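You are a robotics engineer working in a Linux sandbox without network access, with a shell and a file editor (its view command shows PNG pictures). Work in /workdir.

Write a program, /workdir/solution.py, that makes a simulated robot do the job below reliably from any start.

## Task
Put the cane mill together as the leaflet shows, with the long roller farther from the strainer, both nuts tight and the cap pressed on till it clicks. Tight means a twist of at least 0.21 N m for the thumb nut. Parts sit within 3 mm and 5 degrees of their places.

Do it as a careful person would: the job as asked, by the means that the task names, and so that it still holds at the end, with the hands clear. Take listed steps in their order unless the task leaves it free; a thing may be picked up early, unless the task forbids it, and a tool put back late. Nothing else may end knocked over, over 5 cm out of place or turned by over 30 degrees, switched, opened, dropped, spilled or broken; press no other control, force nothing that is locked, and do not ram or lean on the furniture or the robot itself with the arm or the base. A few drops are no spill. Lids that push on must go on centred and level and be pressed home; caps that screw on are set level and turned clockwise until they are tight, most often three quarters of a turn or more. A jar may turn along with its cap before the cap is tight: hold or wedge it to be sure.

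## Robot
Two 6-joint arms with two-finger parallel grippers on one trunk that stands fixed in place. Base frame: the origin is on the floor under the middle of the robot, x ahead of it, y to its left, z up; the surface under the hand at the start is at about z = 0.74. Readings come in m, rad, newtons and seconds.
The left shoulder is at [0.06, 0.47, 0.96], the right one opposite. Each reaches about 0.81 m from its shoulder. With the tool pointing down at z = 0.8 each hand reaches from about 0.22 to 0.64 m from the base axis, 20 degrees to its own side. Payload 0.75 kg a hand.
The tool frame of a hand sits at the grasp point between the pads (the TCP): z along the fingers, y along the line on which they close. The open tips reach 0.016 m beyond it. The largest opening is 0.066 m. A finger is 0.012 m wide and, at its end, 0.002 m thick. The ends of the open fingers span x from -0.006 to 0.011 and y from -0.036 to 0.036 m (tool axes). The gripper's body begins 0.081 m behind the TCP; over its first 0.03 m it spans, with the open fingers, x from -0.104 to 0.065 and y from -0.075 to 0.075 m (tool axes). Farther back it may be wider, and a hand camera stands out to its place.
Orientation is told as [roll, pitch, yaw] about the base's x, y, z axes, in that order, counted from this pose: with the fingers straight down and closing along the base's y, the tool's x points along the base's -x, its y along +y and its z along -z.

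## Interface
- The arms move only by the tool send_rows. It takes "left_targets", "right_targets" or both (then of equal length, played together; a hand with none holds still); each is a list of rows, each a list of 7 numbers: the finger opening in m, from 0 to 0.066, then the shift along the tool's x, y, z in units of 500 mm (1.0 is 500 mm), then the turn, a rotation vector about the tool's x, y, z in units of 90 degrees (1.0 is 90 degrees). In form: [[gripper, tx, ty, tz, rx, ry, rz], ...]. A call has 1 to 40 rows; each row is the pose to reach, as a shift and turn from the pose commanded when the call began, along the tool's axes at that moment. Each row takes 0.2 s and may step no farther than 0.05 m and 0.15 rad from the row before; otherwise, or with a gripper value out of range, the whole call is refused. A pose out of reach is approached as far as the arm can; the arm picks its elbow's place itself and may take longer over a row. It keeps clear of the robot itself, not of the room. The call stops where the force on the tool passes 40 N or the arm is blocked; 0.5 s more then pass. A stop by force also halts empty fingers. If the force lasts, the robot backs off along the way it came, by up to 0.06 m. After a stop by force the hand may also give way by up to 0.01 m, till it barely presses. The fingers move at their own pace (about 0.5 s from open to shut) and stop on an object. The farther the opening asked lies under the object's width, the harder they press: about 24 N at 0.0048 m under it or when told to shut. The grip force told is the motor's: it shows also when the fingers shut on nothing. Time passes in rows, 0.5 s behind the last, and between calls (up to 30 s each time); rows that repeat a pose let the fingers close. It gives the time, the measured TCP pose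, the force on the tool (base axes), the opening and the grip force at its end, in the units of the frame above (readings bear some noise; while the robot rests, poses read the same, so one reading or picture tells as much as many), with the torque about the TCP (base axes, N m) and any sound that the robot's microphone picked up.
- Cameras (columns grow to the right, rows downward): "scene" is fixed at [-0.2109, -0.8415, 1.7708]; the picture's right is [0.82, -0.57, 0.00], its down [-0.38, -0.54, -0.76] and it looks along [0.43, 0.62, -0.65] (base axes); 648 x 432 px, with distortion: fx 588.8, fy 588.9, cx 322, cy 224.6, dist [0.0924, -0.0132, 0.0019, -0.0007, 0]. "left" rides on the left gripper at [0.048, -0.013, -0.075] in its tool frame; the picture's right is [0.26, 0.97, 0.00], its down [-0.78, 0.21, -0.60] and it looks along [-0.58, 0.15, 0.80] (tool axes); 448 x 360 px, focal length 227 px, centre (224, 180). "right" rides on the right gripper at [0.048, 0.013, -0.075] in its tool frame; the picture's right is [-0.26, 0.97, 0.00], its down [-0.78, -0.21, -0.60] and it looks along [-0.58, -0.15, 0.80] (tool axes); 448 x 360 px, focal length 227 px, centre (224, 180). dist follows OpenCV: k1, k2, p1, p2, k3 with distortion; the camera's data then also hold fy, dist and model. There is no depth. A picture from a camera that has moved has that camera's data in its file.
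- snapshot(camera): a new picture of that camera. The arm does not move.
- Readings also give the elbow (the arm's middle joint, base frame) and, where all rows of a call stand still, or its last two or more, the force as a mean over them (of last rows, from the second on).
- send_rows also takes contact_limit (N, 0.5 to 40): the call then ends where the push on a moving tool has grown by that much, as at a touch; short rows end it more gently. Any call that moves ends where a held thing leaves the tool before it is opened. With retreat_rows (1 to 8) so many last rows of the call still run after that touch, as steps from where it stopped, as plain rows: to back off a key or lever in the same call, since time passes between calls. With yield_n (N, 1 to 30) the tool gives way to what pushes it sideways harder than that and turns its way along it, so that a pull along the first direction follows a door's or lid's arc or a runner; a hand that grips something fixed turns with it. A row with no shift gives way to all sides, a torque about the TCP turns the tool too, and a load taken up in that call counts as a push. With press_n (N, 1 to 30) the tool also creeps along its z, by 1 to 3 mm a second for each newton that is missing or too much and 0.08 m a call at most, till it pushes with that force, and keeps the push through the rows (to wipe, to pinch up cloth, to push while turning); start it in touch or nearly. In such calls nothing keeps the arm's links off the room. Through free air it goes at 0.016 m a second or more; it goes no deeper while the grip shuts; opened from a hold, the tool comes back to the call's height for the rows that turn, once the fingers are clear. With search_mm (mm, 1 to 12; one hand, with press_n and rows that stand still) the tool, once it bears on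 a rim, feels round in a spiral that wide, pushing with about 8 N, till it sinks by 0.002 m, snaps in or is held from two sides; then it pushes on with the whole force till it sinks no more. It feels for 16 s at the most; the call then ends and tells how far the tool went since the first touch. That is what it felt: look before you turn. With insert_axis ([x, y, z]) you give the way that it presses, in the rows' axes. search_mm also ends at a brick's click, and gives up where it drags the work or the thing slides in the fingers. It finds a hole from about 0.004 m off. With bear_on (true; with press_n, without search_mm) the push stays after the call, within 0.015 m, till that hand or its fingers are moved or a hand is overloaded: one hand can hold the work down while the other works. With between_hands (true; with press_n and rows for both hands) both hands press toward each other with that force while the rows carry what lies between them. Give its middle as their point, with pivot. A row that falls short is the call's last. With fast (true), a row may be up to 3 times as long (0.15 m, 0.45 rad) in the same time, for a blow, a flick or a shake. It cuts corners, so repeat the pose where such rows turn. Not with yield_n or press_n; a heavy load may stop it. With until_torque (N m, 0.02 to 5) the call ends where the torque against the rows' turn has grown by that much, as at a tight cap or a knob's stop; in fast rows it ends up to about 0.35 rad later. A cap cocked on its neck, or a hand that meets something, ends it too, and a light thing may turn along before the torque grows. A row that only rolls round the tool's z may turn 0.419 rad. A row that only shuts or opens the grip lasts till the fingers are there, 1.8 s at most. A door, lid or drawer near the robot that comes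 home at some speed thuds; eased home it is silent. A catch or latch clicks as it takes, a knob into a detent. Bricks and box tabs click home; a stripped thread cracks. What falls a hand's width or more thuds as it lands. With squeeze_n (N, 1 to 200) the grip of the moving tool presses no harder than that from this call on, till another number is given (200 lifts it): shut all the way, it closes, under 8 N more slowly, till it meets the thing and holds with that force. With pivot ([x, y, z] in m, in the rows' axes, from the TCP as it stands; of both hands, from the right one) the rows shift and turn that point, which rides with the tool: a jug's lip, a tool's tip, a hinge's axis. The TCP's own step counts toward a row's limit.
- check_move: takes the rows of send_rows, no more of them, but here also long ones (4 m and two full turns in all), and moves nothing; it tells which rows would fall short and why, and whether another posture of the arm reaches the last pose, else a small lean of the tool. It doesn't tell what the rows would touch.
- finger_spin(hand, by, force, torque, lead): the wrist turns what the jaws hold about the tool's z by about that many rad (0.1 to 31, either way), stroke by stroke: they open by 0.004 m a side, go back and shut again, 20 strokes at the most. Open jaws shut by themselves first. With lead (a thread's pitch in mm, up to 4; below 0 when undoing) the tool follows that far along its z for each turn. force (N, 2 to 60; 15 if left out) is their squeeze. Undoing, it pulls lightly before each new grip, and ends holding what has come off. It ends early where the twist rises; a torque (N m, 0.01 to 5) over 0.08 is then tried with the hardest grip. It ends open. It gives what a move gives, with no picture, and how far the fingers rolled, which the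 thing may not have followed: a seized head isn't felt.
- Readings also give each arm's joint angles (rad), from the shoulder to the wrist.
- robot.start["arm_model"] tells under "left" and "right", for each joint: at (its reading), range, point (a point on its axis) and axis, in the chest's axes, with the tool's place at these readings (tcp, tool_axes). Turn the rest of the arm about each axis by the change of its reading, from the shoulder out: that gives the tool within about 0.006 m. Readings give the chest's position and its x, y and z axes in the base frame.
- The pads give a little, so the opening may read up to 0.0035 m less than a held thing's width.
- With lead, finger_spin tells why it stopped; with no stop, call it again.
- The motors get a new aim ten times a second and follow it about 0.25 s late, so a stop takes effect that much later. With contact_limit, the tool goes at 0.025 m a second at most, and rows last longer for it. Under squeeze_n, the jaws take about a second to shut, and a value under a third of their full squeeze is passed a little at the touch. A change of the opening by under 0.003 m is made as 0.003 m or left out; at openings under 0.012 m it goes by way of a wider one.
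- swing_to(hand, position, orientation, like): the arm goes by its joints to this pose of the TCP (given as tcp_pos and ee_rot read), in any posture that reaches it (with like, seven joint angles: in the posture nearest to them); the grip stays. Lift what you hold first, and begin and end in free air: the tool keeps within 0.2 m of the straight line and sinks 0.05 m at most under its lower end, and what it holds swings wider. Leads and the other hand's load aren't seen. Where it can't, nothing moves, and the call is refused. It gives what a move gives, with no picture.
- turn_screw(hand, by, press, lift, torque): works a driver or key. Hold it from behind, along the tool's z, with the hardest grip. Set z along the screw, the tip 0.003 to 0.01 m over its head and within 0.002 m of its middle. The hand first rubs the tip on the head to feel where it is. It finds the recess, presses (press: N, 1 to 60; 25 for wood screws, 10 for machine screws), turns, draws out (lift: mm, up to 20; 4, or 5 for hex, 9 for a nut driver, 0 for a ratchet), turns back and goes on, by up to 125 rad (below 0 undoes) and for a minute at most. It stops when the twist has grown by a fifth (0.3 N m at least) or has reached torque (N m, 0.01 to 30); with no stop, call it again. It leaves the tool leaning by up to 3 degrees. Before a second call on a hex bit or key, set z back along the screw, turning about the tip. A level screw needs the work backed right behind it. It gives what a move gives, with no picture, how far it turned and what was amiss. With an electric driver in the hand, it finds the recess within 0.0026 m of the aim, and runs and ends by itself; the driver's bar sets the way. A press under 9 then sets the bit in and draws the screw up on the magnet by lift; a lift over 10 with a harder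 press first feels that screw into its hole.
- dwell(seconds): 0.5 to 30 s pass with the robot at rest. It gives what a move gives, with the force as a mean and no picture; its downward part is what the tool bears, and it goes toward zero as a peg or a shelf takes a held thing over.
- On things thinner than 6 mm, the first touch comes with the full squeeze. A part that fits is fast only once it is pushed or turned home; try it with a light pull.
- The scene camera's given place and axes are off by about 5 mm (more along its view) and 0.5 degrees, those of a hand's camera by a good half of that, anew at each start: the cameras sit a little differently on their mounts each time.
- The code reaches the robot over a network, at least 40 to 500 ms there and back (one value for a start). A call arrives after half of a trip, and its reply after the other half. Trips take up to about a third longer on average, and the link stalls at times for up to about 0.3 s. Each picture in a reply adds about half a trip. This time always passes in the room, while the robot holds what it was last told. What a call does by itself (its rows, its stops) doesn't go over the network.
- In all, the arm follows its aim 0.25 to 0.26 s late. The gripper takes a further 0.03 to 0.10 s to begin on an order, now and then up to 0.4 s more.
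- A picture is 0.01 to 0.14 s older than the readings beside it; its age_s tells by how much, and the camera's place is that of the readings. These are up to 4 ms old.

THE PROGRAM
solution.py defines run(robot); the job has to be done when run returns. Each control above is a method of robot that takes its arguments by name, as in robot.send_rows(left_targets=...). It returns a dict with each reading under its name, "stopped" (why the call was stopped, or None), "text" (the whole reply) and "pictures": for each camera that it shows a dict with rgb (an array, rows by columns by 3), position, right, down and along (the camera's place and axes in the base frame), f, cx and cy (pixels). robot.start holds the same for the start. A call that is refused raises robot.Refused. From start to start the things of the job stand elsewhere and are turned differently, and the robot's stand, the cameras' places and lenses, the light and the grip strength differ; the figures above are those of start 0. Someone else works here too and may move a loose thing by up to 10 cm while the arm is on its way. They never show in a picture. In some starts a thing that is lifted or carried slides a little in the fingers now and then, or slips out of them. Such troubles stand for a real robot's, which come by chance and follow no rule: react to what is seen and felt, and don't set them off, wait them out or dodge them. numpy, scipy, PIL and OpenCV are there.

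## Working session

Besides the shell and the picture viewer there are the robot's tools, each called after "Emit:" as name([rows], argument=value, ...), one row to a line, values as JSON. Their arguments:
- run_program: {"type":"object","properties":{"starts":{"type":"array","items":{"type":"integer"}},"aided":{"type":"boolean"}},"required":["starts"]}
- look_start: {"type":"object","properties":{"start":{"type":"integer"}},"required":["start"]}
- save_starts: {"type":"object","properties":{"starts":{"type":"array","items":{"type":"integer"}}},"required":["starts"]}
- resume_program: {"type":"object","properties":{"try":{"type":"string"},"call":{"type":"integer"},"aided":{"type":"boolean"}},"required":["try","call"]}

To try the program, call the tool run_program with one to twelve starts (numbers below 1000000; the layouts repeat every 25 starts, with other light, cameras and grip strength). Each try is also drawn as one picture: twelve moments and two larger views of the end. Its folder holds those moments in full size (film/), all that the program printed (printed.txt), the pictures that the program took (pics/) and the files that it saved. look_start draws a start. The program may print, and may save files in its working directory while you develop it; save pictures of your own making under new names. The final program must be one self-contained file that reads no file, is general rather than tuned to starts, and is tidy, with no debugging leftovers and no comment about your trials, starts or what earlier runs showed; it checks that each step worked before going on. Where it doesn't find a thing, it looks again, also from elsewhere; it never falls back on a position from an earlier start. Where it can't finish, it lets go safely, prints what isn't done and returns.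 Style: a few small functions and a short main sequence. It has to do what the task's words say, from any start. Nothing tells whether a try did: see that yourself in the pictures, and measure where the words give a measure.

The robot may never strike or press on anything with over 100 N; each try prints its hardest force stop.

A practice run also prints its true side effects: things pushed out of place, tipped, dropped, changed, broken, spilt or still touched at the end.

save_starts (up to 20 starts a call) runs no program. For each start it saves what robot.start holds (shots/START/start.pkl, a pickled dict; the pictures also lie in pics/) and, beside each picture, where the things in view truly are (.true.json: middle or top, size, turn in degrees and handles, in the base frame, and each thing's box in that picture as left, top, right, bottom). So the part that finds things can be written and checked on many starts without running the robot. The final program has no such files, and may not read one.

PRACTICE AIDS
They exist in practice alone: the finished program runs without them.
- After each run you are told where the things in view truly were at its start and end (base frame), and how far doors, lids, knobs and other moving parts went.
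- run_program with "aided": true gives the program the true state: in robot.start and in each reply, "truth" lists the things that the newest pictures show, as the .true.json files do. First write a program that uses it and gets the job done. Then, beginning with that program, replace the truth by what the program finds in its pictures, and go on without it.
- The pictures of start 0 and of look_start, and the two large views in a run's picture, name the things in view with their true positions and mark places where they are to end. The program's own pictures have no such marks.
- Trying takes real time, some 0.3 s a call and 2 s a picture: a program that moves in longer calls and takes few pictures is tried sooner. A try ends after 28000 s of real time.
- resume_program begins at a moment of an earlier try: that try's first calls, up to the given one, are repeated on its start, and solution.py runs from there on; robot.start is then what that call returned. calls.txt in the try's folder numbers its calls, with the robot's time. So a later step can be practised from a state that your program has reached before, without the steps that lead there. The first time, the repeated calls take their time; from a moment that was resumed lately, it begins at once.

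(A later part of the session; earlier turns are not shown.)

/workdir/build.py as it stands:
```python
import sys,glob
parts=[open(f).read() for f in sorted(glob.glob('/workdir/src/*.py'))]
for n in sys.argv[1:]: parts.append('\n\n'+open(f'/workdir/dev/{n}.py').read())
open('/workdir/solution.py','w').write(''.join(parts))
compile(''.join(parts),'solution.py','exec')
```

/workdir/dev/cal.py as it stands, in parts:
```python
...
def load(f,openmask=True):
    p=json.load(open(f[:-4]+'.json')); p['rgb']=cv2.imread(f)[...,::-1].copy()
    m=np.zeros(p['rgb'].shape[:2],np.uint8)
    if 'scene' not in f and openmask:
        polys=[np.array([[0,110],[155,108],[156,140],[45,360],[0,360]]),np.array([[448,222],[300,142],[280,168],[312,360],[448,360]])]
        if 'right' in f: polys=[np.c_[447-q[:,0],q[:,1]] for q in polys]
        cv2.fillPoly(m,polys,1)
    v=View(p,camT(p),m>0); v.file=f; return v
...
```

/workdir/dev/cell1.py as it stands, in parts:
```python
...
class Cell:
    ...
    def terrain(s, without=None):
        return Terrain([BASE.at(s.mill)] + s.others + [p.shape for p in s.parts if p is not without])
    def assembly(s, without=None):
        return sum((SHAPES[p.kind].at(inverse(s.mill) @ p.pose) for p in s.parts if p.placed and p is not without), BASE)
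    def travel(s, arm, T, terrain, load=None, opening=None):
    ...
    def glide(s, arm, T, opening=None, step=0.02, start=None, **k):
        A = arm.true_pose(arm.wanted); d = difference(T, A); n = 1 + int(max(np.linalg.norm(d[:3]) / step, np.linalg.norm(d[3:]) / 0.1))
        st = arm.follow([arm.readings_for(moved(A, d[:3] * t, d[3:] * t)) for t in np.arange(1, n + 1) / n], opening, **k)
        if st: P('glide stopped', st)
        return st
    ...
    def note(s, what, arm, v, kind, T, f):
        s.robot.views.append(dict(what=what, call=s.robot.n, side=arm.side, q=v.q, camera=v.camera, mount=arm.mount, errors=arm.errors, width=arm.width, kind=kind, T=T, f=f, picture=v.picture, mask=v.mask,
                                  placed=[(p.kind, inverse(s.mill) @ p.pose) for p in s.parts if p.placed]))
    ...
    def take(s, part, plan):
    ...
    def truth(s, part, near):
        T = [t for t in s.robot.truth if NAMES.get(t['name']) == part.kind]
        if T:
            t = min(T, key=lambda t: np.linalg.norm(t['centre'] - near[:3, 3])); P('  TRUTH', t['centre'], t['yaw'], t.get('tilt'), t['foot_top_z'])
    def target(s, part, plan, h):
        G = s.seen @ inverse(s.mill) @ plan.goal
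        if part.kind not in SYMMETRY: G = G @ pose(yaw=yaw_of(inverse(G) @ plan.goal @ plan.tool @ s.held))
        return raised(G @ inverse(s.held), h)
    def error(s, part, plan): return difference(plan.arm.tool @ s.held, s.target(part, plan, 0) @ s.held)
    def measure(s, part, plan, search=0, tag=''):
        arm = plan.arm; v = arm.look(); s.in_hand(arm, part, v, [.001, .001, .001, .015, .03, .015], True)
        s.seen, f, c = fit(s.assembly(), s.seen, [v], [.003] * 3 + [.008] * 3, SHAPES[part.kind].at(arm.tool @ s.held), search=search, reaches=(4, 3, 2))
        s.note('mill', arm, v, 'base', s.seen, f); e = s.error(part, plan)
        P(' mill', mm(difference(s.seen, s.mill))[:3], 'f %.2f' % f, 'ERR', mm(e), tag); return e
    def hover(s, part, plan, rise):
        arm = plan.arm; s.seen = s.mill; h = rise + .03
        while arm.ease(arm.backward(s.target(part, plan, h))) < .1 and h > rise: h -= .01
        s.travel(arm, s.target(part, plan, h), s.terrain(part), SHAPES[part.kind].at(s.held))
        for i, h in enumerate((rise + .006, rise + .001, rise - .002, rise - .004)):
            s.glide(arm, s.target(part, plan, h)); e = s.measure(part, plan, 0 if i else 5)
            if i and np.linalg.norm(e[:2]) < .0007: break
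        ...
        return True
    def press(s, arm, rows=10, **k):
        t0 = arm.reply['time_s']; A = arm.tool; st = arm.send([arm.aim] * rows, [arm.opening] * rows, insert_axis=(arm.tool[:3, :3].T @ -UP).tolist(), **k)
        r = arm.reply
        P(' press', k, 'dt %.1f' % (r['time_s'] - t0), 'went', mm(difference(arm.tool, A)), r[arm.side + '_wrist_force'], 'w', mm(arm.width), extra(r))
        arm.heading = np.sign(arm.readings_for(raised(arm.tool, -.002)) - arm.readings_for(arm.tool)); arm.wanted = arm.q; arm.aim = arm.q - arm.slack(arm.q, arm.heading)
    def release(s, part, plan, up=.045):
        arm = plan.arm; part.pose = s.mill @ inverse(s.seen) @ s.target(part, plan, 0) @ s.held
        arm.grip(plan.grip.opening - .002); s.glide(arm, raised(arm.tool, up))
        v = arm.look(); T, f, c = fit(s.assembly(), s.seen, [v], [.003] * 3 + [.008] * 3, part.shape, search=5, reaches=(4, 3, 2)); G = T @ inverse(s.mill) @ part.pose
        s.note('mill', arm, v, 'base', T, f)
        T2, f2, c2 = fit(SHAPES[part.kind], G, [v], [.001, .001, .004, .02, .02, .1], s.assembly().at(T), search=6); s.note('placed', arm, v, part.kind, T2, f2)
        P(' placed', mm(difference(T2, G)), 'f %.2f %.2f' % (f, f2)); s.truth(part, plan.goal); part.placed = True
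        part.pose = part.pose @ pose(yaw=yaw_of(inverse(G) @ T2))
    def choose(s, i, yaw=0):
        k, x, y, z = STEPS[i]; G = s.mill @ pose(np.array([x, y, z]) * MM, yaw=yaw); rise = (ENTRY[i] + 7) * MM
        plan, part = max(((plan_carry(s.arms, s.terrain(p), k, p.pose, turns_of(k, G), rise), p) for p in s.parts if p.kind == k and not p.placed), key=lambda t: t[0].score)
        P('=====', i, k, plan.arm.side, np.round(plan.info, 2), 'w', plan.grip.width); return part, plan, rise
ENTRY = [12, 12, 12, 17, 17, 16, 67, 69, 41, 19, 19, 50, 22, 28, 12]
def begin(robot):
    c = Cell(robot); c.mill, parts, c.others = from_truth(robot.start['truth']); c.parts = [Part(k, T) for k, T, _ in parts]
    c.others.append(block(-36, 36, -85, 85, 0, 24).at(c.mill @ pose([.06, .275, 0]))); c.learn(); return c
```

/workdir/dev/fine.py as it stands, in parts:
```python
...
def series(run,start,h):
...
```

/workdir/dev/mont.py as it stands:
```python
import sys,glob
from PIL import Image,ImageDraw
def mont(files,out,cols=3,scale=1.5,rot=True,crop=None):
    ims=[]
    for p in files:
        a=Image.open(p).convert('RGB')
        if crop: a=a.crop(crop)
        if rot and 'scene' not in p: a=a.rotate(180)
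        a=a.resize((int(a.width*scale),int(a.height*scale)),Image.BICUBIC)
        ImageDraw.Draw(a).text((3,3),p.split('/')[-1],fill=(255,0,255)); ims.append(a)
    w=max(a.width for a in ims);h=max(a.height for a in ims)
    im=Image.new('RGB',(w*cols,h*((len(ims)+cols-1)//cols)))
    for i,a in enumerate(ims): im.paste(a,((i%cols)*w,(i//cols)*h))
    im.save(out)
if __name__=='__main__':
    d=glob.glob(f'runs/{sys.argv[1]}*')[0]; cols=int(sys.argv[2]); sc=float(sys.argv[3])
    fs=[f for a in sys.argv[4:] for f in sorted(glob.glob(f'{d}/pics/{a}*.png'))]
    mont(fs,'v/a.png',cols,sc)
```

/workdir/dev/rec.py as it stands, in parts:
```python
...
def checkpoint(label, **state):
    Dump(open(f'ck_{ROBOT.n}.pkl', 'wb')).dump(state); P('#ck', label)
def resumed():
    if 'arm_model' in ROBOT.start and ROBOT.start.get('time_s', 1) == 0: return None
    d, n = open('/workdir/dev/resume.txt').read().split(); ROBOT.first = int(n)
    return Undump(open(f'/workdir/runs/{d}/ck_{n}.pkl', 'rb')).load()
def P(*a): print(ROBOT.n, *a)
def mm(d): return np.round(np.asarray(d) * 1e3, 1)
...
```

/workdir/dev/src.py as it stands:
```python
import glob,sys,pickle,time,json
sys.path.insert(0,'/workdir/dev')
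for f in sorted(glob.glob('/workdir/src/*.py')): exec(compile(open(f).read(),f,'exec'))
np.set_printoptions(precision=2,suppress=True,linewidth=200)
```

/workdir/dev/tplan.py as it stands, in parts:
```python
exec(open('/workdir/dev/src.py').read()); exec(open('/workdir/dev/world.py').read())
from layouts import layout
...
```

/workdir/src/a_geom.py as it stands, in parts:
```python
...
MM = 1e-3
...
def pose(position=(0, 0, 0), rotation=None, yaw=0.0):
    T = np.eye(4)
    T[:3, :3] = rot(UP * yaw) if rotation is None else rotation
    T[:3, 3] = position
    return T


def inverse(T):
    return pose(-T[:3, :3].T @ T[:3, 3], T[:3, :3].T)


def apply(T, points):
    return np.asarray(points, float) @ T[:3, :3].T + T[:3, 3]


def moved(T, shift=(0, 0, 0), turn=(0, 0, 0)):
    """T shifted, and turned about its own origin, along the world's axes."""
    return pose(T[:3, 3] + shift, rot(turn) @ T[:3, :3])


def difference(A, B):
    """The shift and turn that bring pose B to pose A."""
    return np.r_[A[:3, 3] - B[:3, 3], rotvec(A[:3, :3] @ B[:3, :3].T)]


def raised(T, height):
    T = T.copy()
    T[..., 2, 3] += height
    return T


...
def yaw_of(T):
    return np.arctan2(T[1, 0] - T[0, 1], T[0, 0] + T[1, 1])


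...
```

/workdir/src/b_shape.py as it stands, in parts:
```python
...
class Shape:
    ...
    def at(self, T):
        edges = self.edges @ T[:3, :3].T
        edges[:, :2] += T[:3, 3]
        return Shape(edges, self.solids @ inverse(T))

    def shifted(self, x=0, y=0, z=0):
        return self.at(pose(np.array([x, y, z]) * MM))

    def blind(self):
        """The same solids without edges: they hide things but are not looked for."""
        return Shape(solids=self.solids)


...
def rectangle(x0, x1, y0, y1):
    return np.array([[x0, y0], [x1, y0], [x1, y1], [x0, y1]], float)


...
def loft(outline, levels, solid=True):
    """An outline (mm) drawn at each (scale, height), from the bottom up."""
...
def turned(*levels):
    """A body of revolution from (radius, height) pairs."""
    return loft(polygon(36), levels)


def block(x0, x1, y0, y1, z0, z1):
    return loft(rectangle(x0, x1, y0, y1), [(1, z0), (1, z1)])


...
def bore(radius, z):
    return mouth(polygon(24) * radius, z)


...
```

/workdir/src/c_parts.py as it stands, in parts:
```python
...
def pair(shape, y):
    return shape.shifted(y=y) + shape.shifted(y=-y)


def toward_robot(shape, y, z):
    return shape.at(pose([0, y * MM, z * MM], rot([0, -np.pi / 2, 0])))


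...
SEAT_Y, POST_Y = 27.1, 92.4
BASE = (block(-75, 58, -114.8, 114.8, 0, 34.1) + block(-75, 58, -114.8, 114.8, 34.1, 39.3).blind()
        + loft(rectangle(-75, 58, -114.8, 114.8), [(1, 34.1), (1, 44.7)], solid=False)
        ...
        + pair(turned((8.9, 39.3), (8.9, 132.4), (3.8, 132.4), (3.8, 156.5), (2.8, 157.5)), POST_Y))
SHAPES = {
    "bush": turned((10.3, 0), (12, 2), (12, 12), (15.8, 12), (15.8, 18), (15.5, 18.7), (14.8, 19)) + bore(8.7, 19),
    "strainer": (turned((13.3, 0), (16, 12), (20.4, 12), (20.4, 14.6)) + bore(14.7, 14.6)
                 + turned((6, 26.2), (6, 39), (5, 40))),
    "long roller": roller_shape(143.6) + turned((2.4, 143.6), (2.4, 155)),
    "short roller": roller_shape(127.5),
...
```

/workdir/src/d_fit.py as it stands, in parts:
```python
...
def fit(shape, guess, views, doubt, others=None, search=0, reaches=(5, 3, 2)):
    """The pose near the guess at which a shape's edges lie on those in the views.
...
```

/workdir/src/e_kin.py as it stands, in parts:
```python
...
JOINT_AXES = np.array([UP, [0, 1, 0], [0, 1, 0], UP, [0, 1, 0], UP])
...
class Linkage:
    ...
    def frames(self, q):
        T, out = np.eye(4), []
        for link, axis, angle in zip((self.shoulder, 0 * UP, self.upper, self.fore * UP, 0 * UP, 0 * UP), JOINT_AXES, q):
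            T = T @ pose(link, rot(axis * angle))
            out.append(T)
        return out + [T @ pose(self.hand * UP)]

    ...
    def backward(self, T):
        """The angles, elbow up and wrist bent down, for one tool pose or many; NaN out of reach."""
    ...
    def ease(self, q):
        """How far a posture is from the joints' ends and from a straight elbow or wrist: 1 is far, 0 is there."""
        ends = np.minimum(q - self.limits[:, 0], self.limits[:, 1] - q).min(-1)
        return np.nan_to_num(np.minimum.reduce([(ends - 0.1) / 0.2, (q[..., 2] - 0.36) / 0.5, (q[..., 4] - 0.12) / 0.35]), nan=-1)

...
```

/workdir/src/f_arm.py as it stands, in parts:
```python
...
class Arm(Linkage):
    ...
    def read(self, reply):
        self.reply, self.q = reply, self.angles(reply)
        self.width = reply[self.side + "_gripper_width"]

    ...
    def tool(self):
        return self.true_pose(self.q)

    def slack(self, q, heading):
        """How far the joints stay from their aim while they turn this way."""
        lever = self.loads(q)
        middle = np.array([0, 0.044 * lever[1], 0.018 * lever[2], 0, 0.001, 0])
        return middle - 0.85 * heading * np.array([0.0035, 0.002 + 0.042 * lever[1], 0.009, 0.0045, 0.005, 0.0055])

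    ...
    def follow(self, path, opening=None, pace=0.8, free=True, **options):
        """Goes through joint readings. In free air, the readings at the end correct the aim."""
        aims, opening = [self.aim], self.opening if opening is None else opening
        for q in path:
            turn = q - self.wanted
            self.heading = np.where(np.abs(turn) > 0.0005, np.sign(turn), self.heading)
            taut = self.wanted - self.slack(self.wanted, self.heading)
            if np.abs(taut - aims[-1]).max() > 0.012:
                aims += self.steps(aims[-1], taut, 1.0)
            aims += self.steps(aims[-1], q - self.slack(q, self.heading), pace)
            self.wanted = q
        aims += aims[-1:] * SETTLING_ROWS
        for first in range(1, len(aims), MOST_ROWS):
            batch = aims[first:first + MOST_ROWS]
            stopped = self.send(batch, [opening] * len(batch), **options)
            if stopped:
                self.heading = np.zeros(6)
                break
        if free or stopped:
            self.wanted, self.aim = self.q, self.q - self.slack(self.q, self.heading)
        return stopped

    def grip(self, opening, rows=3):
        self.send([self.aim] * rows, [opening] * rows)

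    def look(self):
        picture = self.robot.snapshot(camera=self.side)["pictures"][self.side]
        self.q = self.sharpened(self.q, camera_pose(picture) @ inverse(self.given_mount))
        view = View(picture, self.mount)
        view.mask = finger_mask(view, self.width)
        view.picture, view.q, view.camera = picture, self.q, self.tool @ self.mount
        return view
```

```bash
cd /workdir; python - <<'E'
s=open('src/c_parts.py').read()
a=s.index('BASE = ('); b=s.index('SHAPES = {')
s=s[:a]+'''BASE = (block(-75, 58, -114.8, 114.8, 4.7, 38.8) + block(-75, 58, -114.8, 114.8, 38.8, 44).blind()
        + loft(rectangle(-75, 58, -114.8, 114.8), [(1, 38.8), (1, 49.4)], solid=False)
        + (block(-75, -73, -114.8, 114.8, 44, 49.4) + block(56, 58, -114.8, 114.8, 44, 49.4)
           + pair(block(-75, 58, -1, 1, 44, 49.4), 113.8)).blind()
        + bore(16.9, 44).shifted(-46.5, -72.4) + toward_robot(turned((4.8, 75), (4.8, 97)), -72.4, 30)
        + pair(turned((19.1, 44), (19.1, 58.5)) + bore(13.4, 58.5), SEAT_Y)
        + pair(turned((2.8, 44), (2.8, 57), (1.4, 59)).shifted(-51.1), SEAT_Y)
        + pair(turned((8.9, 44), (8.9, 137.1), (3.8, 137.1), (3.8, 160.5), (2.8, 161.5)), POST_Y))
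'''+s[b:]
s=s.replace('(12, 12), (15.8, 12)','(12, 11.3), (15.8, 11.3)')
open('src/c_parts.py','w').write(s)
s=open('src/f_arm.py').read()
s=s.replace('''middle - 0.85 * heading * np.array([0.0035, 0.002 + 0.042 * lever[1], 0.009, 0.0045, 0.005, 0.0055])''','''middle - heading * np.array([0.0018, 0.002 + 0.033 * lever[1], 0.0063, 0.0013, 0.0028, 0.0024])''')
s=s.replace('np.abs(turn) > 0.0005','np.abs(turn) > 0.0003')
open('src/f_arm.py','w').write(s)
s=open('dev/world.py').read()
s=s[:s.index('STEPS=')]+'''STEPS=[('bush',0,SEAT_Y,47.3),('bush',0,-SEAT_Y,47.3),('strainer',-46.5,-72.4,32),('long roller',0,SEAT_Y,49.3),('short roller',0,-SEAT_Y,49.3),('guide',-51.1,0,44),('bridge',0,0,137.1),
 ('bush',0,SEAT_Y,136.3),('bush',0,-SEAT_Y,136.3),('nut',0,POST_Y,147.6),('nut',0,-POST_Y,147.6),('gear',0,SEAT_Y,155.3),('gear',0,-SEAT_Y,155.3),('crank',0,SEAT_Y,177.3),('cap',0,SEAT_Y,193)]
'''
open('dev/world.py','w').write(s)
s=open('dev/cell1.py').read()
a=s.index('    def hover('); b=s.index('    def press(')
s=s[:a]+'''    def hover(s, part, plan, entry):
        arm = plan.arm; s.seen = s.mill; h = entry + .04
        while arm.ease(arm.backward(s.target(part, plan, h))) < .1 and h > entry + .016: h -= .004
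        s.travel(arm, s.target(part, plan, h), s.terrain(part), SHAPES[part.kind].at(s.held))
        s.glide(arm, s.target(part, plan, entry + .012)); e = s.measure(part, plan, 5)
        s.glide(arm, s.target(part, plan, min(e[2] - .002, entry + .008))); e = s.measure(part, plan); log = []
        for i in range(10):
            off = np.linalg.norm(e[:2])
            if off < .0006 and e[2] < entry + .004: break
            h = e[2] - np.clip((e[2] - entry - .001) / 2.5, .0004, .003) if e[2] > entry + .0005 else entry + .005
            s.glide(arm, s.target(part, plan, h)); e = s.error(part, plan); log.append(mm(e[:3]).tolist())
        P(' servo', log)
    def lower(s, part, plan, heights, shift=lambda h: (0, 0, 0)):
        arm = plan.arm; log = []; arm.wanted = arm.q
        for h in heights:
            s.glide(arm, moved(s.target(part, plan, h * MM), shift(h)), step=.003, free=False); e = s.error(part, plan); log.append((h, mm(e[:3]).tolist()))
            if e[2] > (h + 3) * MM: break
        P(' lower', log, arm.reply[arm.side + '_wrist_force']); return e[2] <= (h + 3) * MM
    def push(s, part, plan, top, width, force):
        arm = plan.arm; G = s.seen @ inverse(s.mill) @ part.pose; R = arm.tool[:3, :3]
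        corners = np.array([[8.6, 0, 16], [-1.2, 0, 16]]) * MM @ R.T; w = np.exp(-(corners[:, 2] - corners[:, 2].min()) / .001); tip = w @ corners / w.sum()
        T = pose(apply(G, [0, 0, top * MM]) - tip, R)
        s.glide(arm, raised(T, .014)); s.glide(arm, raised(T, .009), width * MM); s.glide(arm, raised(T, .006))
        s.press(arm, 10, press_n=force); P(' tips above top', mm(difference(arm.tool, T))); s.press(arm, 4, press_n=1)
'''+s[b:]
a=s.index('    def release('); b=s.index('    def choose(')
s=s[:a]+'''    def release(s, part, plan):
        arm = plan.arm; part.pose = s.mill @ inverse(s.seen) @ s.target(part, plan, 0) @ s.held; part.placed = True
        arm.grip(plan.grip.opening - .002); arm.wanted = arm.q; arm.aim = arm.q - arm.slack(arm.q, arm.heading)
    def inspect(s, part, plan, up=.045):
        arm = plan.arm; s.glide(arm, raised(arm.tool, up), max(arm.opening, .03)); asm = s.assembly(part)
        v = arm.look(); T, f, c = fit(asm, s.seen, [v], [.003] * 3 + [.008] * 3, part.shape, search=5, reaches=(4, 3, 2)); G = T @ inverse(s.mill) @ part.pose
        s.note('mill', arm, v, 'base', T, f)
        T2, f2, c2 = fit(SHAPES[part.kind], G, [v], [.0007, .0007, .004, .03, .03, .1], asm.at(T), search=6); s.note('placed', arm, v, part.kind, T2, f2)
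        P(' placed', mm(difference(T2, G)), 'f %.2f %.2f' % (f, f2)); s.truth(part, plan.goal)
        part.pose = part.pose @ pose(yaw=yaw_of(inverse(G) @ T2))
'''+s[b:]
s=s.replace("rise = (ENTRY[i] + 7) * MM","rise = (ENTRY[i] + 12) * MM").replace("return part, plan, rise","return part, plan, ENTRY[i] * MM")
s=s.replace("ENTRY = [12, 12, 12, 17, 17, 16, 67, 69, 41, 19, 19, 50, 22, 28, 12]","ENTRY = [11, 11, 12, 17, 17, 15, 67, 68, 41, 14, 14, 49, 22, 27, 12]")
open('dev/cell1.py','w').write(s)
E
cat > dev/x7.py <<'E'
def experiment(robot):
    st = resumed(); c, first = (st['c'], st['i']) if st else (begin(robot), 0)
    for i in range(first, 7):
        checkpoint('step', c=c, i=i)
        part, plan, entry = c.choose(i); c.take(part, plan); c.hover(part, plan, entry); arm = plan.arm; k = part.kind
        checkpoint('hover', c=c, i=i, part=part, plan=plan)
        hs = dict(bush=[8, 4], strainer=[7, 2], guide=[12, 8, 2], bridge=[60, 50, 40, 32, 27, 23, 19, 12, 3]).get(k, [14, 11, 7, 2])
        ok = c.lower(part, plan, hs); e = c.measure(part, plan); c.truth(part, plan.goal)
        if not ok: checkpoint('stuck', c=c, i=i, part=part, plan=plan)
        if not ok and k not in ('bush', 'guide'): return
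        c.release(part, plan)
        if k == 'bush': c.push(part, plan, 19, 22, 20)
        c.inspect(part, plan, .035 if 'roller' not in k else .1)
    checkpoint('step', c=c, i=7)
E
python build.py rec world cell1 x7
```

```text
(no output)
```

Emit:
run_program(starts=[0], aided=true)

```text
start 0: the program ran to its end; ended at 244 s after 123 calls; force stops 0; side effects: cm drive is still touched; picture: runs/011_start0/film.png
truly, at the start (base frame, m): bronze bush middle [0.279, 0.368, 0.75], turned 166.0 degrees; bronze bush middle [0.26, 0.181, 0.75], turned 149.0 degrees; bronze bush middle [0.309, 0.099, 0.75], turned -133.0 degrees; bronze bush middle [0.314, -0.17, 0.75], turned 37.0 degrees; juice strainer middle [0.602, 0.102, 0.76], turned 83.0 degrees; feed guide middle [0.264, -0.047, 0.78], turned -53.0 degrees; long roller middle [0.364, 0.448, 0.818], turned 58.0 degrees; mill gear middle [0.473, -0.22, 0.751], turned 153.0 degrees; short roller middle [0.476, 0.466, 0.804], turned -76.0 degrees; mill gear middle [0.312, -0.312, 0.751], turned -151.0 degrees; mill bridge middle [0.447, 0.295, 0.745], turned -90.0 degrees; mill crank middle [0.483, -0.418, 0.769], turned -38.0 degrees; thumb nut middle [0.35, 0.249, 0.748], turned -100.0 degrees; thumb nut middle [0.598, -0.006, 0.748], turned -81.0 degrees; shaft cap middle [0.482, -0.304, 0.748], turned 124.0 degrees; cane mill base middle [0.452, 0.0, 0.82], turned -90.0 degrees
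truly, at the end (base frame, m): bronze bush middle [0.47, -0.028, 0.798], turned 0.0 degrees; bronze bush middle [0.26, 0.181, 0.75], turned 149.0 degrees; bronze bush middle [0.309, 0.099, 0.75], turned -133.0 degrees; bronze bush middle [0.471, 0.026, 0.798], turned 5.0 degrees; feed guide middle [0.264, -0.047, 0.78], turned -53.0 degrees; long roller middle [0.47, 0.025, 0.883], turned 1.0 degrees; mill gear middle [0.473, -0.22, 0.751], turned 153.0 degrees; short roller middle [0.476, 0.466, 0.804], turned -76.0 degrees; mill gear middle [0.312, -0.312, 0.751], turned -151.0 degrees; mill bridge middle [0.447, 0.295, 0.745], turned -90.0 degrees; mill crank middle [0.483, -0.418, 0.769], turned -38.0 degrees; thumb nut middle [0.35, 0.249, 0.748], turned -100.0 degrees; thumb nut middle [0.598, -0.006, 0.748], turned -81.0 degrees; shaft cap middle [0.482, -0.304, 0.748], turned 124.0 degrees; cane mill base middle [0.452, 0.0, 0.82], turned -90.0 degrees; roller holder middle [0.53, 0.275, 0.752], turned -90.0 degrees

66  hand [ 0.4 -0.9  0.5 -1.5 10.7  0.7] f 0.59 133 w 31.1
69  hand [ -0.1  -0.1   0.5   5.  -43.2  -1.8] f 0.56 134 w 31.1
69  mill [0.  0.  1.8] f 0.54 ERR [ -0.9   1.2  16.9 -36.9 -12.    5.8] 
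71  mill [-0.2  0.5  2.4] f 0.53 ERR [ -0.2   0.6  13.2 -15.3  -5.5  -0.3] 
72  servo [[-0.2, -0.1, 12.4]]
72 #ck hover
74  lower [(8, [-0.6, 0.4, 7.9]), (4, [0.3, -0.5, 6.0])] [1.3, -3.5, 1.9]
75  mill [-0.3  0.7  2.6] f 0.54 ERR [ 0.  -0.7  5.7 -8.2 -1.1  1.9] 
75   TRUTH [0.47, -0.027, 0.804] 0.0 3 [0.793, 0.814]
80  press {'press_n': 20} dt 2.8 went [  4.8  -5.3  -3.7 -36.6 -25.4   1.8] [-1.8, 2.0, 17.9] w 22.1 []
80  tips above top [  4.7  -4.9   1.1 -37.5 -23.5   2.1]
81  press {'press_n': 1} dt 1.7 went [-1.9  1.5  0.3 17.7 13.9 -2.6] [-5.2, 5.7, 5.4] w 22.1 []
83  placed [-0.5 -0.7  1.  21.2  9.2  7.7] f 0.60 0.69
83   TRUTH [0.47, -0.028, 0.798] 0.0 4 [0.787, 0.809]
83 #ck step
83 ===== 2 strainer left [ 0.9  1.  35. ] w 0.012
85  see [ 3.5 -2.3  3.  -0.1  1.  -8.9] f 0.70 229
87  see [ 0.4 -0.3 -0.7 -1.3 -2.8  0.2] f 0.68 240
89  grasp err [ 0.1  0.5 -0.4 -2.3 -3.8 -3.9] width 11.5
91  hand [-0.2  0.4 -0.2  3.8  3.2 -1. ] f 0.66 212 w 11.5
94  mill [ 1.7 -0.8  0.1] f 0.47 ERR [-2.7  2.5 22.3  8.7 18.3  0.6] 
96  mill [ 1.5 -0.8  0.2] f 0.47 ERR [-0.4  0.9 17.5 -0.2  1.4  5.2] 
98  servo [[0.6, -0.7, 18.1], [0.0, 0.3, 14.5]]
98 #ck hover
100  lower [(7, [-0.7, 0.9, 7.4]), (2, [-0.2, 0.6, 2.7])] [0.2, 1.4, 3.6]
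101  mill [ 1.8 -1.3 -0.2] f 0.47 ERR [-1.1  1.   2.4 -2.5 -2.4 -0.6] 
101   TRUTH [0.424, -0.073, 0.792] 30.0 1 [0.772, 0.813]
104  placed [ -1.5   0.4   1.1 -17.1  10.2  -7.2] f 0.50 0.57
104   TRUTH [0.424, -0.073, 0.792] 30.0 0 [0.772, 0.812]
104 #ck step
104 ===== 3 long roller left [ 1.  1. 35.] w 0.046
106  see [  4.6   1.1   1.1   6.   -3.9 -17.3] f 0.55 196
108  see [-1.3  0.1  2.1 -9.5 11.3 13.9] f 0.48 409
110  grasp err [ 0.5 -0.4  0.4 -1.2  0.7 -6.5] width 47.5
112  hand [ 0.7  0.6 -1.5 27.3 -3.6 40.2] f 0.49 372 w 47.5
115  hand [  0.1   0.4   1.1 -12.4  12.7 -16.6] f 0.49 379 w 47.5
115  mill [ 2.6  0.6 -0.6] f 0.67 ERR [-0.3 -0.  27.4 -6.4 19.5  1.5] 
117  mill [1.9 0.2 0.6] f 0.68 ERR [ 0.9  0.9 21.6  2.1  6.8  5.7] 
121  servo [[1.2, 0.7, 21.1], [1.0, 2.1, 19.0], [1.3, 2.1, 19.2], [0.4, 0.3, 20.5]]
121 #ck hover
122  lower [(14, [0.8, -1.4, 19.2])] [-1.4, 1.9, 1.1]
123  mill [ 1.4 -0.3  1.2] f 0.70 ERR [ 2.  -0.4 18.6 -3.4 -4.5  1. ] 
123   TRUTH [0.47, 0.025, 0.884] 1.0 2 [0.805, 0.962]
123 #ck stuck
calls 123 real s 219 cpu 11
```

```bash
cd /workdir; head -n -28 runs/011_start0/printed.txt | grep -v ' see\| hand' | cut -c1-200
```

```text
32 mill [472.8  -2. ] 1.0 res [0.7 0.5 0.8 3.  4.  2.2] found 0.68
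32 #ck step
32 ===== 0 bush right [ 1.   0.3 20. ] w 0.0315
38  grasp err [-1.5  0.   0.5 -1.   6.9 -5.4] width 31.1
43  mill [0.4 0.4 1.6] f 0.76 ERR [  1.1  -1.7  19.   33.1 -15.3  -4.2] 
45  mill [0.6 0.6 1.8] f 0.75 ERR [ 0.4 -0.4 15.5  9.4 -0.2  4.6] 
46  servo [[-0.1, 0.1, 13.7]]
46 #ck hover
48  lower [(8, [-0.1, 0.1, 4.2]), (4, [-0.2, 0.5, 3.3])] [5.4, 6.7, 8.7]
49  mill [0.7 0.7 1.3] f 0.74 ERR [ 0.4  0.3  3.2 -0.9  8.2 -4.9] 
49   TRUTH [0.47, 0.027, 0.801] 5.0 3 [0.79, 0.811]
54  press {'press_n': 20} dt 2.8 went [  6.6   7.6  -5.7  45.5 -32.8  -3.8] [0.8, 1.0, 17.0] w 21.8 []
54  tips above top [  6.1   8.4   1.7  48.7 -27.7  -3.2]
55  press {'press_n': 1} dt 1.6 went [ -2.2  -2.6   0.8 -20.   16.9   3.7] [-5.4, -6.8, 5.3] w 21.8 []
57  placed [  0.    0.    1.5 -54.   33.  -10.5] f 0.76 0.73
57   TRUTH [0.47, 0.027, 0.799] 5.0 8 [0.786, 0.811]
57 #ck step
57 ===== 1 bush left [ 1.   0.3 20. ] w 0.0315
64  grasp err [ 0.1  0.1 -0.8  5.6 -3.8  0.6] width 31.1
69  mill [0.  0.  1.8] f 0.54 ERR [ -0.9   1.2  16.9 -36.9 -12.    5.8] 
71  mill [-0.2  0.5  2.4] f 0.53 ERR [ -0.2   0.6  13.2 -15.3  -5.5  -0.3] 
72  servo [[-0.2, -0.1, 12.4]]
72 #ck hover
74  lower [(8, [-0.6, 0.4, 7.9]), (4, [0.3, -0.5, 6.0])] [1.3, -3.5, 1.9]
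75  mill [-0.3  0.7  2.6] f 0.54 ERR [ 0.  -0.7  5.7 -8.2 -1.1  1.9] 
75   TRUTH [0.47, -0.027, 0.804] 0.0 3 [0.793, 0.814]
80  press {'press_n': 20} dt 2.8 went [  4.8  -5.3  -3.7 -36.6 -25.4   1.8] [-1.8, 2.0, 17.9] w 22.1 []
80  tips above top [  4.7  -4.9   1.1 -37.5 -23.5   2.1]
81  press {'press_n': 1} dt 1.7 went [-1.9  1.5  0.3 17.7 13.9 -2.6] [-5.2, 5.7, 5.4] w 22.1 []
83  placed [-0.5 -0.7  1.  21.2  9.2  7.7] f 0.60 0.69
83   TRUTH [0.47, -0.028, 0.798] 0.0 4 [0.787, 0.809]
83 #ck step
83 ===== 2 strainer left [ 0.9  1.  35. ] w 0.012
```

```bash
cd /workdir/dev; cat > stiff.py <<'E'
from fine import *
np.set_printoptions(precision=2,linewidth=220)
def jac(K,q):
    F=K.frames(q); ax=np.array([f[:3,:3]@a for f,a in zip(F,JOINT_AXES)]); return np.c_[np.cross(ax,F[-1][:3,3]-np.array(F)[:6,:3,3]),ax].T
for s in (0,1):
  for h in('left','right'):
    K,o=series('010',s,h); L=pickle.load(open(f'/workdir/runs/010_start{s}/log.pkl','rb'))
    for seg in (o[1:56],o[57:]):
        if len(seg)<20: continue
        E=np.array([b['q']-b['cmd'][-1] for b in seg]); Tq=np.array([jac(K,b['q']).T@np.r_[L[b['i']][2][h+'_wrist_force'],L[b['i']][2][h+'_wrist_torque']] for b in seg])
        c=[np.corrcoef(E[:,j],Tq[:,j])[0,1] for j in range(6)]; k=[Tq[:,j].std()/E[:,j].std() for j in range(6)]
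        print(s,h[0],'kp',np.array(k).round(0),'corr',np.array(c),'tau mean',Tq.mean(0),'lo',np.percentile(Tq,8,axis=0),'hi',np.percentile(Tq,92,axis=0))
E
python stiff.py; cat ../runs/007_start0/printed.txt | cut -c1-200 | head -50
```

```text
0 l kp [109.  53. 195.  39. 179.   6.] corr [ 0.38 -0.1   0.84  0.25 -0.49  0.22] tau mean [-0.01 -0.13 -0.9   0.02 -0.56  0.  ] lo [-0.31 -0.75 -2.09 -0.14 -1.35 -0.03] hi [0.26 0.88 1.3  0.15 0.64 0.03]
0 l kp [206.  65. 196.  31. 232.   5.] corr [ 0.32 -0.16  0.66  0.16 -0.42 -0.07] tau mean [-0.01  0.09  0.04 -0.02  0.05  0.  ] lo [-0.75 -1.27 -2.45 -0.16 -2.1  -0.03] hi [0.68 1.66 2.62 0.11 2.18 0.03]
0 r kp [ 87.  54. 168.  44. 162.   7.] corr [ 0.18 -0.1   0.86  0.27 -0.36  0.47] tau mean [-0.01 -0.15 -1.31  0.03 -0.85  0.  ] lo [-0.35 -0.64 -2.31 -0.12 -1.5  -0.03] hi [0.37 0.84 1.16 0.23 0.4  0.04]
0 r kp [168.  58. 173.  31. 237.   5.] corr [ 0.28 -0.45  0.72 -0.07 -0.51  0.09] tau mean [ 0.01  0.03 -0.13 -0.01 -0.13 -0.  ] lo [-0.67 -1.27 -2.52 -0.15 -2.41 -0.03] hi [0.62 1.67 2.78 0.14 2.2  0.03]
1 l kp [ 99.  49. 172.  44. 171.   7.] corr [ 0.33  0.26  0.78  0.14 -0.37  0.17] tau mean [ 0.07 -0.25 -0.97  0.03 -0.57  0.  ] lo [-0.29 -0.86 -2.38 -0.15 -1.54 -0.03] hi [0.36 0.86 1.28 0.17 0.39 0.03]
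1 r kp [107.  84. 171.  39. 150.   6.] corr [ 0.45 -0.02  0.78 -0.27 -0.42  0.31] tau mean [ 0.03 -0.06 -1.31  0.01 -0.92 -0.  ] lo [-0.32 -0.61 -2.28 -0.11 -1.48 -0.03] hi [0.3  1.13 1.   0.13 0.06 0.03]
/workdir/runs/007_start0 True
2 right None err [  1.5  -0.6   6.   16.3 -17.1  -1.8] [-11.9 -14.8  -5.   11.6  -2.3 -13.1]
3 right None err [-2.1 -0.4  1.1 10.3 -6.4 -1.6] [ -2.9 -14.8   9.    7.6  -4.3  -3.1]
4 left None err [  2.7   0.2   7.7  -7.9 -13.6  -0.3] [  2.2 -12.7  -7.5   7.5   6.3   0.3]
5 left None err [-0.9 -1.6 -0.5 -4.8  2.   3.3] [-1.8  1.3 -0.5 -4.5 -3.7 -3.7]
6 left None err [ 0.2  0.8 -1.4  4.7 -5.3 -5.4] [-1.8  0.3  4.5  7.5 -3.7  1.3]
7 right None err [ -0.4  -0.2  -3.9 -11.2   4.    4.6] [ -0.6   6.1  -1.  -14.   -1.2   8.3]
8 right None err [-0.3  0.4 -2.4 -4.3  1.4 -0.6] [ 2.4  4.1  1.   3.  -3.2 -3.7]
14 left None err [ 0.1 -1.   4.1 -9.8  2.2  6. ] [ 2.2 -5.7 -5.5 -7.5  4.3 -1.5]
20 left None err [ 0.4  0.3 -5.   9.1 -4.7 -4.5] [-2.8  8.3  4.5  9.5 -7.7 -1.3]
22 left None err [ 0.8 -0.4  2.8 -3.   6.6  3.4] [  4.2   0.3 -10.5  -7.5  11.3   3.1]
24 left None err [-1.5  0.3 -3.1  9.2 -3.5 -1.5] [-2.6  1.1  4.6  2.  -5.4  6.2]
26 left None err [  0.7  -0.2  -1.4 -12.9   6.4  -4.3] [ 11.3   2.5   2.6 -14.5  -4.9  16.4]
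27 right None err [-0.7 -0.8 -0.4  9.4  7.2 -2.5] [-5.8 -3.2  5.9 15.3 -2.7 -7.8]
29 right None err [ 2.5  0.5  2.4  0.5 -4.2 -2.3] [-1.9 -1.4 -7.2 -7.1  5.4  6. ]
30 right None err [-1.1  0.5 -0.8 -3.6  0.2  4.1] [ 3.1  1.6 -0.2 -5.1  1.4  3. ]
31 right None err [-0.1  0.3 -0.8  5.1  1.6  2.6] [ -1.9   1.6   1.8  16.9  -5.6 -18. ]
0.77 None [  0.9  -0.5 771.5] [1.4, 1.0, 1.8]
0.76 None [  2.4  -1.2 764.7] [-6.5, -12.5, 10.2]
0.755 None [  4.7  -1.7 761.6] [-5.4, -10.6, 11.5]
0.75 None [  6.2  -2.7 757.3] [-6.4, -15.0, 13.6]
0.745 None [  7.2  -3.3 755.5] [-9.2, -18.6, 21.0]
0.74 stopped in row 1 (right hand): the force on the tool passed its limit at 44 N (the readings are from after the stop); the commanded pose is now the measured one [  8.6  -4.2 755.7] [0.0, -1.4, 0.
0.73 stopped in row 3 (right hand): the force on the tool passed its limit at 62 N (the readings are from after the stop); the commanded pose is now the measured one [  8.5  -4.6 755.3] [-1.9, -3.3, 4
0.72 stopped in row 4 (right hand): the force on the tool passed its limit at 52 N (the readings are from after the stop); the commanded pose is now the measured one [  8.6  -4.6 754.4] [-0.2, -1.4, 5
0.71 stopped in row 5 (right hand): the force on the tool passed its limit at 50 N (the readings are from after the stop); the commanded pose is now the measured one [  9.4  -4.3 754.6] [-4.0, -4.2, 7
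0.73 stopped in row 3 (right hand): the force on the tool passed its limit at 49 N (the readings are from after the stop); the commanded pose is now the measured one [  9.7  -4.1 754.7] [-2.0, -2.8, 7
0.75 None [  8.7  -3.9 755.1] [-0.1, -9.1, 8.8]
0.77 None [ -1.6  -1.6 766.4] [3.9, 4.2, -4.1]
44 right None err [-2.6 -0.3 -2.7 -7.9  3.2  1.9] [  5.1   3.8   2.7 -12.4   1.2  13.3]
45 right None err [ 2.   0.7  2.9  4.7 -8.2 -1.3] [-0.9 -4.9 -1.2 -7.6 -3.1  6.7]
46 right None err [-1.8  0.5 -1.4  0.2  3.9  8.7] [  1.1   2.1   1.8  18.4  -1.1 -23.3]
time_s: 90.2
left_tcp_pos: [0.305, 0.3555, 1.0547]
left_ee_rot: [0.017, 0.004, -0.064]
left_wrist_force: [-0.5, -0.1, 0.3]
left_mean force: [-0.02, -0.1, 0.04]
left_wrist_torque: [0.0, 0.03, 0.01]
left_gripper_width: 0.0659
left_gripper_force: 0.2
left_joint angles: [0.447, -0.286, 0.0, 1.892, -0.014, 1.546, 0.382]
left_elbow: [0.035, 0.4821, 1.2649]
right_tcp_pos: [0.397, -0.126, 0.7582]
right_ee [ 396.6 -130.8  754.9] [-7.7, -6.1, 16.8]
[ 396.5 -130.9  754.8] [-6.5, -5.3, 14.2]
49 right None err [ 0.3 -1.6 -5.6 -5.5  2.8 -3.1] [-1.9 12.8 -0.3 -6.4 -6.8  6.3]
50 right None err [-0.6  1.9  1.9 -0.3 -3.4  2.3] [  5.1  -3.2  -2.3 -10.4   3.2  11.3]
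51 right None err [ 1.3 -1.2  1.9  0.9 -0.8 -2.8] [-3.9 -4.9  0.8  1.4  2.9 -2.3]
time_s: 96.8
left_tcp_pos: [0.305, 0.3555, 1.0547]
```

```bash
cd /workdir
cat > dev/x9.py <<'E'
def experiment(robot):
    st = resumed(); c, part, plan = st['c'], st['part'], st['plan']; arm = plan.arm
    ok = c.lower(part, plan, [8, 5]); e = c.measure(part, plan); c.truth(part, plan.goal); c.release(part, plan)
    arm.look(); c.truth(part, plan.goal)
    G = c.seen @ inverse(c.mill) @ part.pose; R = arm.tool[:3, :3]; tip = R @ np.array([-1.2, 0, 16]) * MM
    corners = np.array([[8.6, 0, 16], [-1.2, 0, 16]]) * MM @ R.T; tip = corners[corners[:, 2].argmin()]
    T = pose(apply(G, [0, 0, .019]) - tip, R)
    c.glide(arm, raised(T, .016)); c.glide(arm, raised(T, .012), .022); c.glide(arm, raised(T, .008)); arm.look()
    side = np.zeros(3); q0 = arm.q; a0 = arm.aim
    for h in np.arange(5, -19, -2.):
        c.glide(arm, moved(raised(T, h * MM), side), free=False); e = difference(arm.tool, T); side[:2] -= e[:2]
        r = arm.reply; F = arm.frames(arm.q); lev = [np.cross(f[:3, :3] @ a, F[-1][:3, 3] + F[-1][:3, 2] * .016 - f[:3, 3])[2] for f, a in zip(F, JOINT_AXES)]
        P(h, 'e', mm(e[:3]), 'side', mm(side[:2]), 'F', r.get(arm.side + '_mean force', r[arm.side + '_wrist_force']), 'de', mm(arm.q - q0 - arm.aim + a0), r['stopped'])
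        if h % 4 == 1: arm.look(); c.truth(part, plan.goal)
        if r['stopped'] or r[arm.side + '_wrist_force'][2] > 26: break
    P('lev', mm(lev)); c.glide(arm, raised(T, .02)); arm.look(); c.truth(part, plan.goal)
E
python build.py rec world cell1 x9; echo "011_start0 46" > dev/resume.txt; sed -n 45,47p runs/011_start0/calls.txt
```

```text
45 94.6 s snapshot
46 96.4 s send_rows
47 98.4 s send_rows
```

Emit:
resume_program(try="011_start0", call=46, aided=true)

```text
start 0: the program ran to its end; ended at 135 s after 29 calls; force stops 0; side effects: none; picture: runs/012_start0/film.png
truly, at the start (base frame, m): bronze bush middle [0.279, 0.368, 0.75], turned 166.0 degrees; bronze bush middle [0.26, 0.181, 0.75], turned 149.0 degrees; bronze bush middle [0.309, 0.099, 0.75], turned -133.0 degrees; bronze bush middle [0.314, -0.17, 0.75], turned 37.0 degrees; juice strainer middle [0.602, 0.102, 0.76], turned 83.0 degrees; feed guide middle [0.264, -0.047, 0.78], turned -53.0 degrees; long roller middle [0.364, 0.448, 0.818], turned 58.0 degrees; mill gear middle [0.473, -0.22, 0.751], turned 153.0 degrees; short roller middle [0.476, 0.466, 0.804], turned -76.0 degrees; mill gear middle [0.312, -0.312, 0.751], turned -151.0 degrees; mill bridge middle [0.447, 0.295, 0.745], turned -90.0 degrees; mill crank middle [0.483, -0.418, 0.769], turned -38.0 degrees; thumb nut middle [0.35, 0.249, 0.748], turned -100.0 degrees; thumb nut middle [0.598, -0.006, 0.748], turned -81.0 degrees; shaft cap middle [0.482, -0.304, 0.748], turned 124.0 degrees; cane mill base middle [0.452, 0.0, 0.82], turned -90.0 degrees
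truly, at the end (base frame, m): bronze bush middle [0.279, 0.368, 0.75], turned 166.0 degrees; bronze bush middle [0.26, 0.181, 0.75], turned 149.0 degrees; bronze bush middle [0.309, 0.099, 0.75], turned -133.0 degrees; bronze bush middle [0.47, 0.028, 0.798], turned 5.0 degrees; juice strainer middle [0.602, 0.102, 0.76], turned 83.0 degrees; feed guide middle [0.264, -0.047, 0.78], turned -53.0 degrees; long roller middle [0.364, 0.448, 0.818], turned 58.0 degrees; mill gear middle [0.473, -0.22, 0.751], turned 153.0 degrees; short roller middle [0.476, 0.466, 0.804], turned -76.0 degrees; mill gear middle [0.312, -0.312, 0.751], turned -151.0 degrees; mill bridge middle [0.447, 0.295, 0.745], turned -90.0 degrees; mill crank middle [0.483, -0.418, 0.769], turned -38.0 degrees; thumb nut middle [0.35, 0.249, 0.748], turned -100.0 degrees; thumb nut middle [0.598, -0.006, 0.748], turned -81.0 degrees; shaft cap middle [0.482, -0.304, 0.748], turned 124.0 degrees; cane mill base middle [0.452, 0.0, 0.82], turned -90.0 degrees
48  lower [(8, [-0.3, 0.4, 4.4]), (5, [-0.2, 0.3, 3.4])] [4.6, 4.6, 8.0]
49  mill [0.9 0.5 1.6] f 0.75 ERR [ 0.3  0.2  3.3  6.5  2.8 -4.8] 
49   TRUTH [0.47, 0.027, 0.801] 5.0 2 [0.791, 0.811]
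51   TRUTH [0.47, 0.027, 0.801] 5.0 2 [0.791, 0.811]
56 5.0 e [-0.1 -0.2  4.3] side [0.1 0.2] F [-7.33, -9.22, 1.67] de [-2.9 -1.5 17.1  2.  -8.1 -5.5] None
57   TRUTH [0.47, 0.027, 0.8] 5.0 6 [0.789, 0.812]
58 3.0 e [0.1 0.1 4.3] side [-0.   0.2] F [-5.41, -7.22, 3.65] de [-1.9 -1.1  9.4 -1.7  5.3  6.7] None
59 1.0 e [0.4 1.3 2.5] side [-0.4 -1.2] F [3.06, 3.26, 9.79] de [ -1.2  -8.   11.9  -0.4 -13.9   6.9] None
60   TRUTH [0.47, 0.027, 0.799] 5.0 8 [0.786, 0.811]
61 -1.0 e [0.  0.2 3. ] side [-0.4 -1.4] F [5.51, 6.93, 0.32] de [  2.2  45.2 -14.3  -2.5  10.1   7.6] None
62 -3.0 e [-0.2  0.   1.5] side [-0.3 -1.4] F [4.07, 5.08, 13.96] de [ 2.3 -6.9 -0.8 -1.7 -0.1  7.3] None
63   TRUTH [0.47, 0.028, 0.798] 5.0 6 [0.786, 0.81]
64 -5.0 e [0.2 0.4 1.5] side [-0.4 -1.8] F [2.85, 3.42, 14.12] de [  2.3 -11.5   2.3  -1.1  -2.6   7.3] None
65 -7.0 e [0.2 0.2 1.8] side [-0.6 -2. ] F [7.95, 9.34, 3.26] de [ 1.8 31.7 -2.   0.6  2.6  8.5] None
66   TRUTH [0.47, 0.028, 0.798] 5.0 6 [0.786, 0.81]
67 -9.0 e [0.4 0.5 1.6] side [-1.  -2.5] F [1.0, 1.55, 13.9] de [  2.4 -16.   -1.4  -1.2   0.7  10.1] None
68 -11.0 e [0.4 0.4 1.8] side [-1.4 -2.9] F [0.67, 1.1, 3.43] de [ 2.7 26.  -3.  -2.4  1.6  9.5] None
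69   TRUTH [0.47, 0.028, 0.798] 5.0 6 [0.786, 0.81]
70 -13.0 e [0.3 0.4 1.8] side [-1.7 -3.3] F [6.98, 8.23, 6.28] de [ 2.1 18.3  6.9  0.1 -7.3  8.1] None
71 -15.0 e [0.3 0.4 1.8] side [-2.  -3.7] F [5.95, 7.22, 7.39] de [ 2.4 19.1 -1.6 -0.9  0.2 11.2] None
72   TRUTH [0.47, 0.028, 0.798] 5.0 6 [0.786, 0.81]
73 -17.0 e [0.2 0.2 1.8] side [-2.2 -3.9] F [6.67, 8.09, 7.48] de [ 2.5 12.4  5.9 -1.2 -5.7 11.6] None
73 lev [   0.  -654.2 -365.2    8.8  -68.4    0. ]
75   TRUTH [0.47, 0.028, 0.798] 5.0 6 [0.786, 0.81]
calls 75 real s 42 cpu 0
```

```bash
cd /workdir; ls runs/012_start0/pics/*.png | tr '\n' ' '; python - <<'E'
import sys,glob; sys.path.insert(0,'dev')
from mont import mont
f=sorted(glob.glob('runs/012_start0/pics/*right.png')); f=[x for x in f if '/000_' not in x]
mont([f[i] for i in (0,1,2,3,5,-1)],'v/a.png',3,3.6,crop=(150,60,300,205))
E
```

```text
runs/012_start0/pics/063_right.png runs/012_start0/pics/066_right.png runs/012_start0/pics/071_right.png runs/012_start0/pics/073_right.png runs/012_start0/pics/077_right.png runs/012_start0/pics/080_right.png runs/012_start0/pics/084_right.png runs/012_start0/pics/087_right.png runs/012_start0/pics/091_right.png runs/012_start0/pics/094_right.png 
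```

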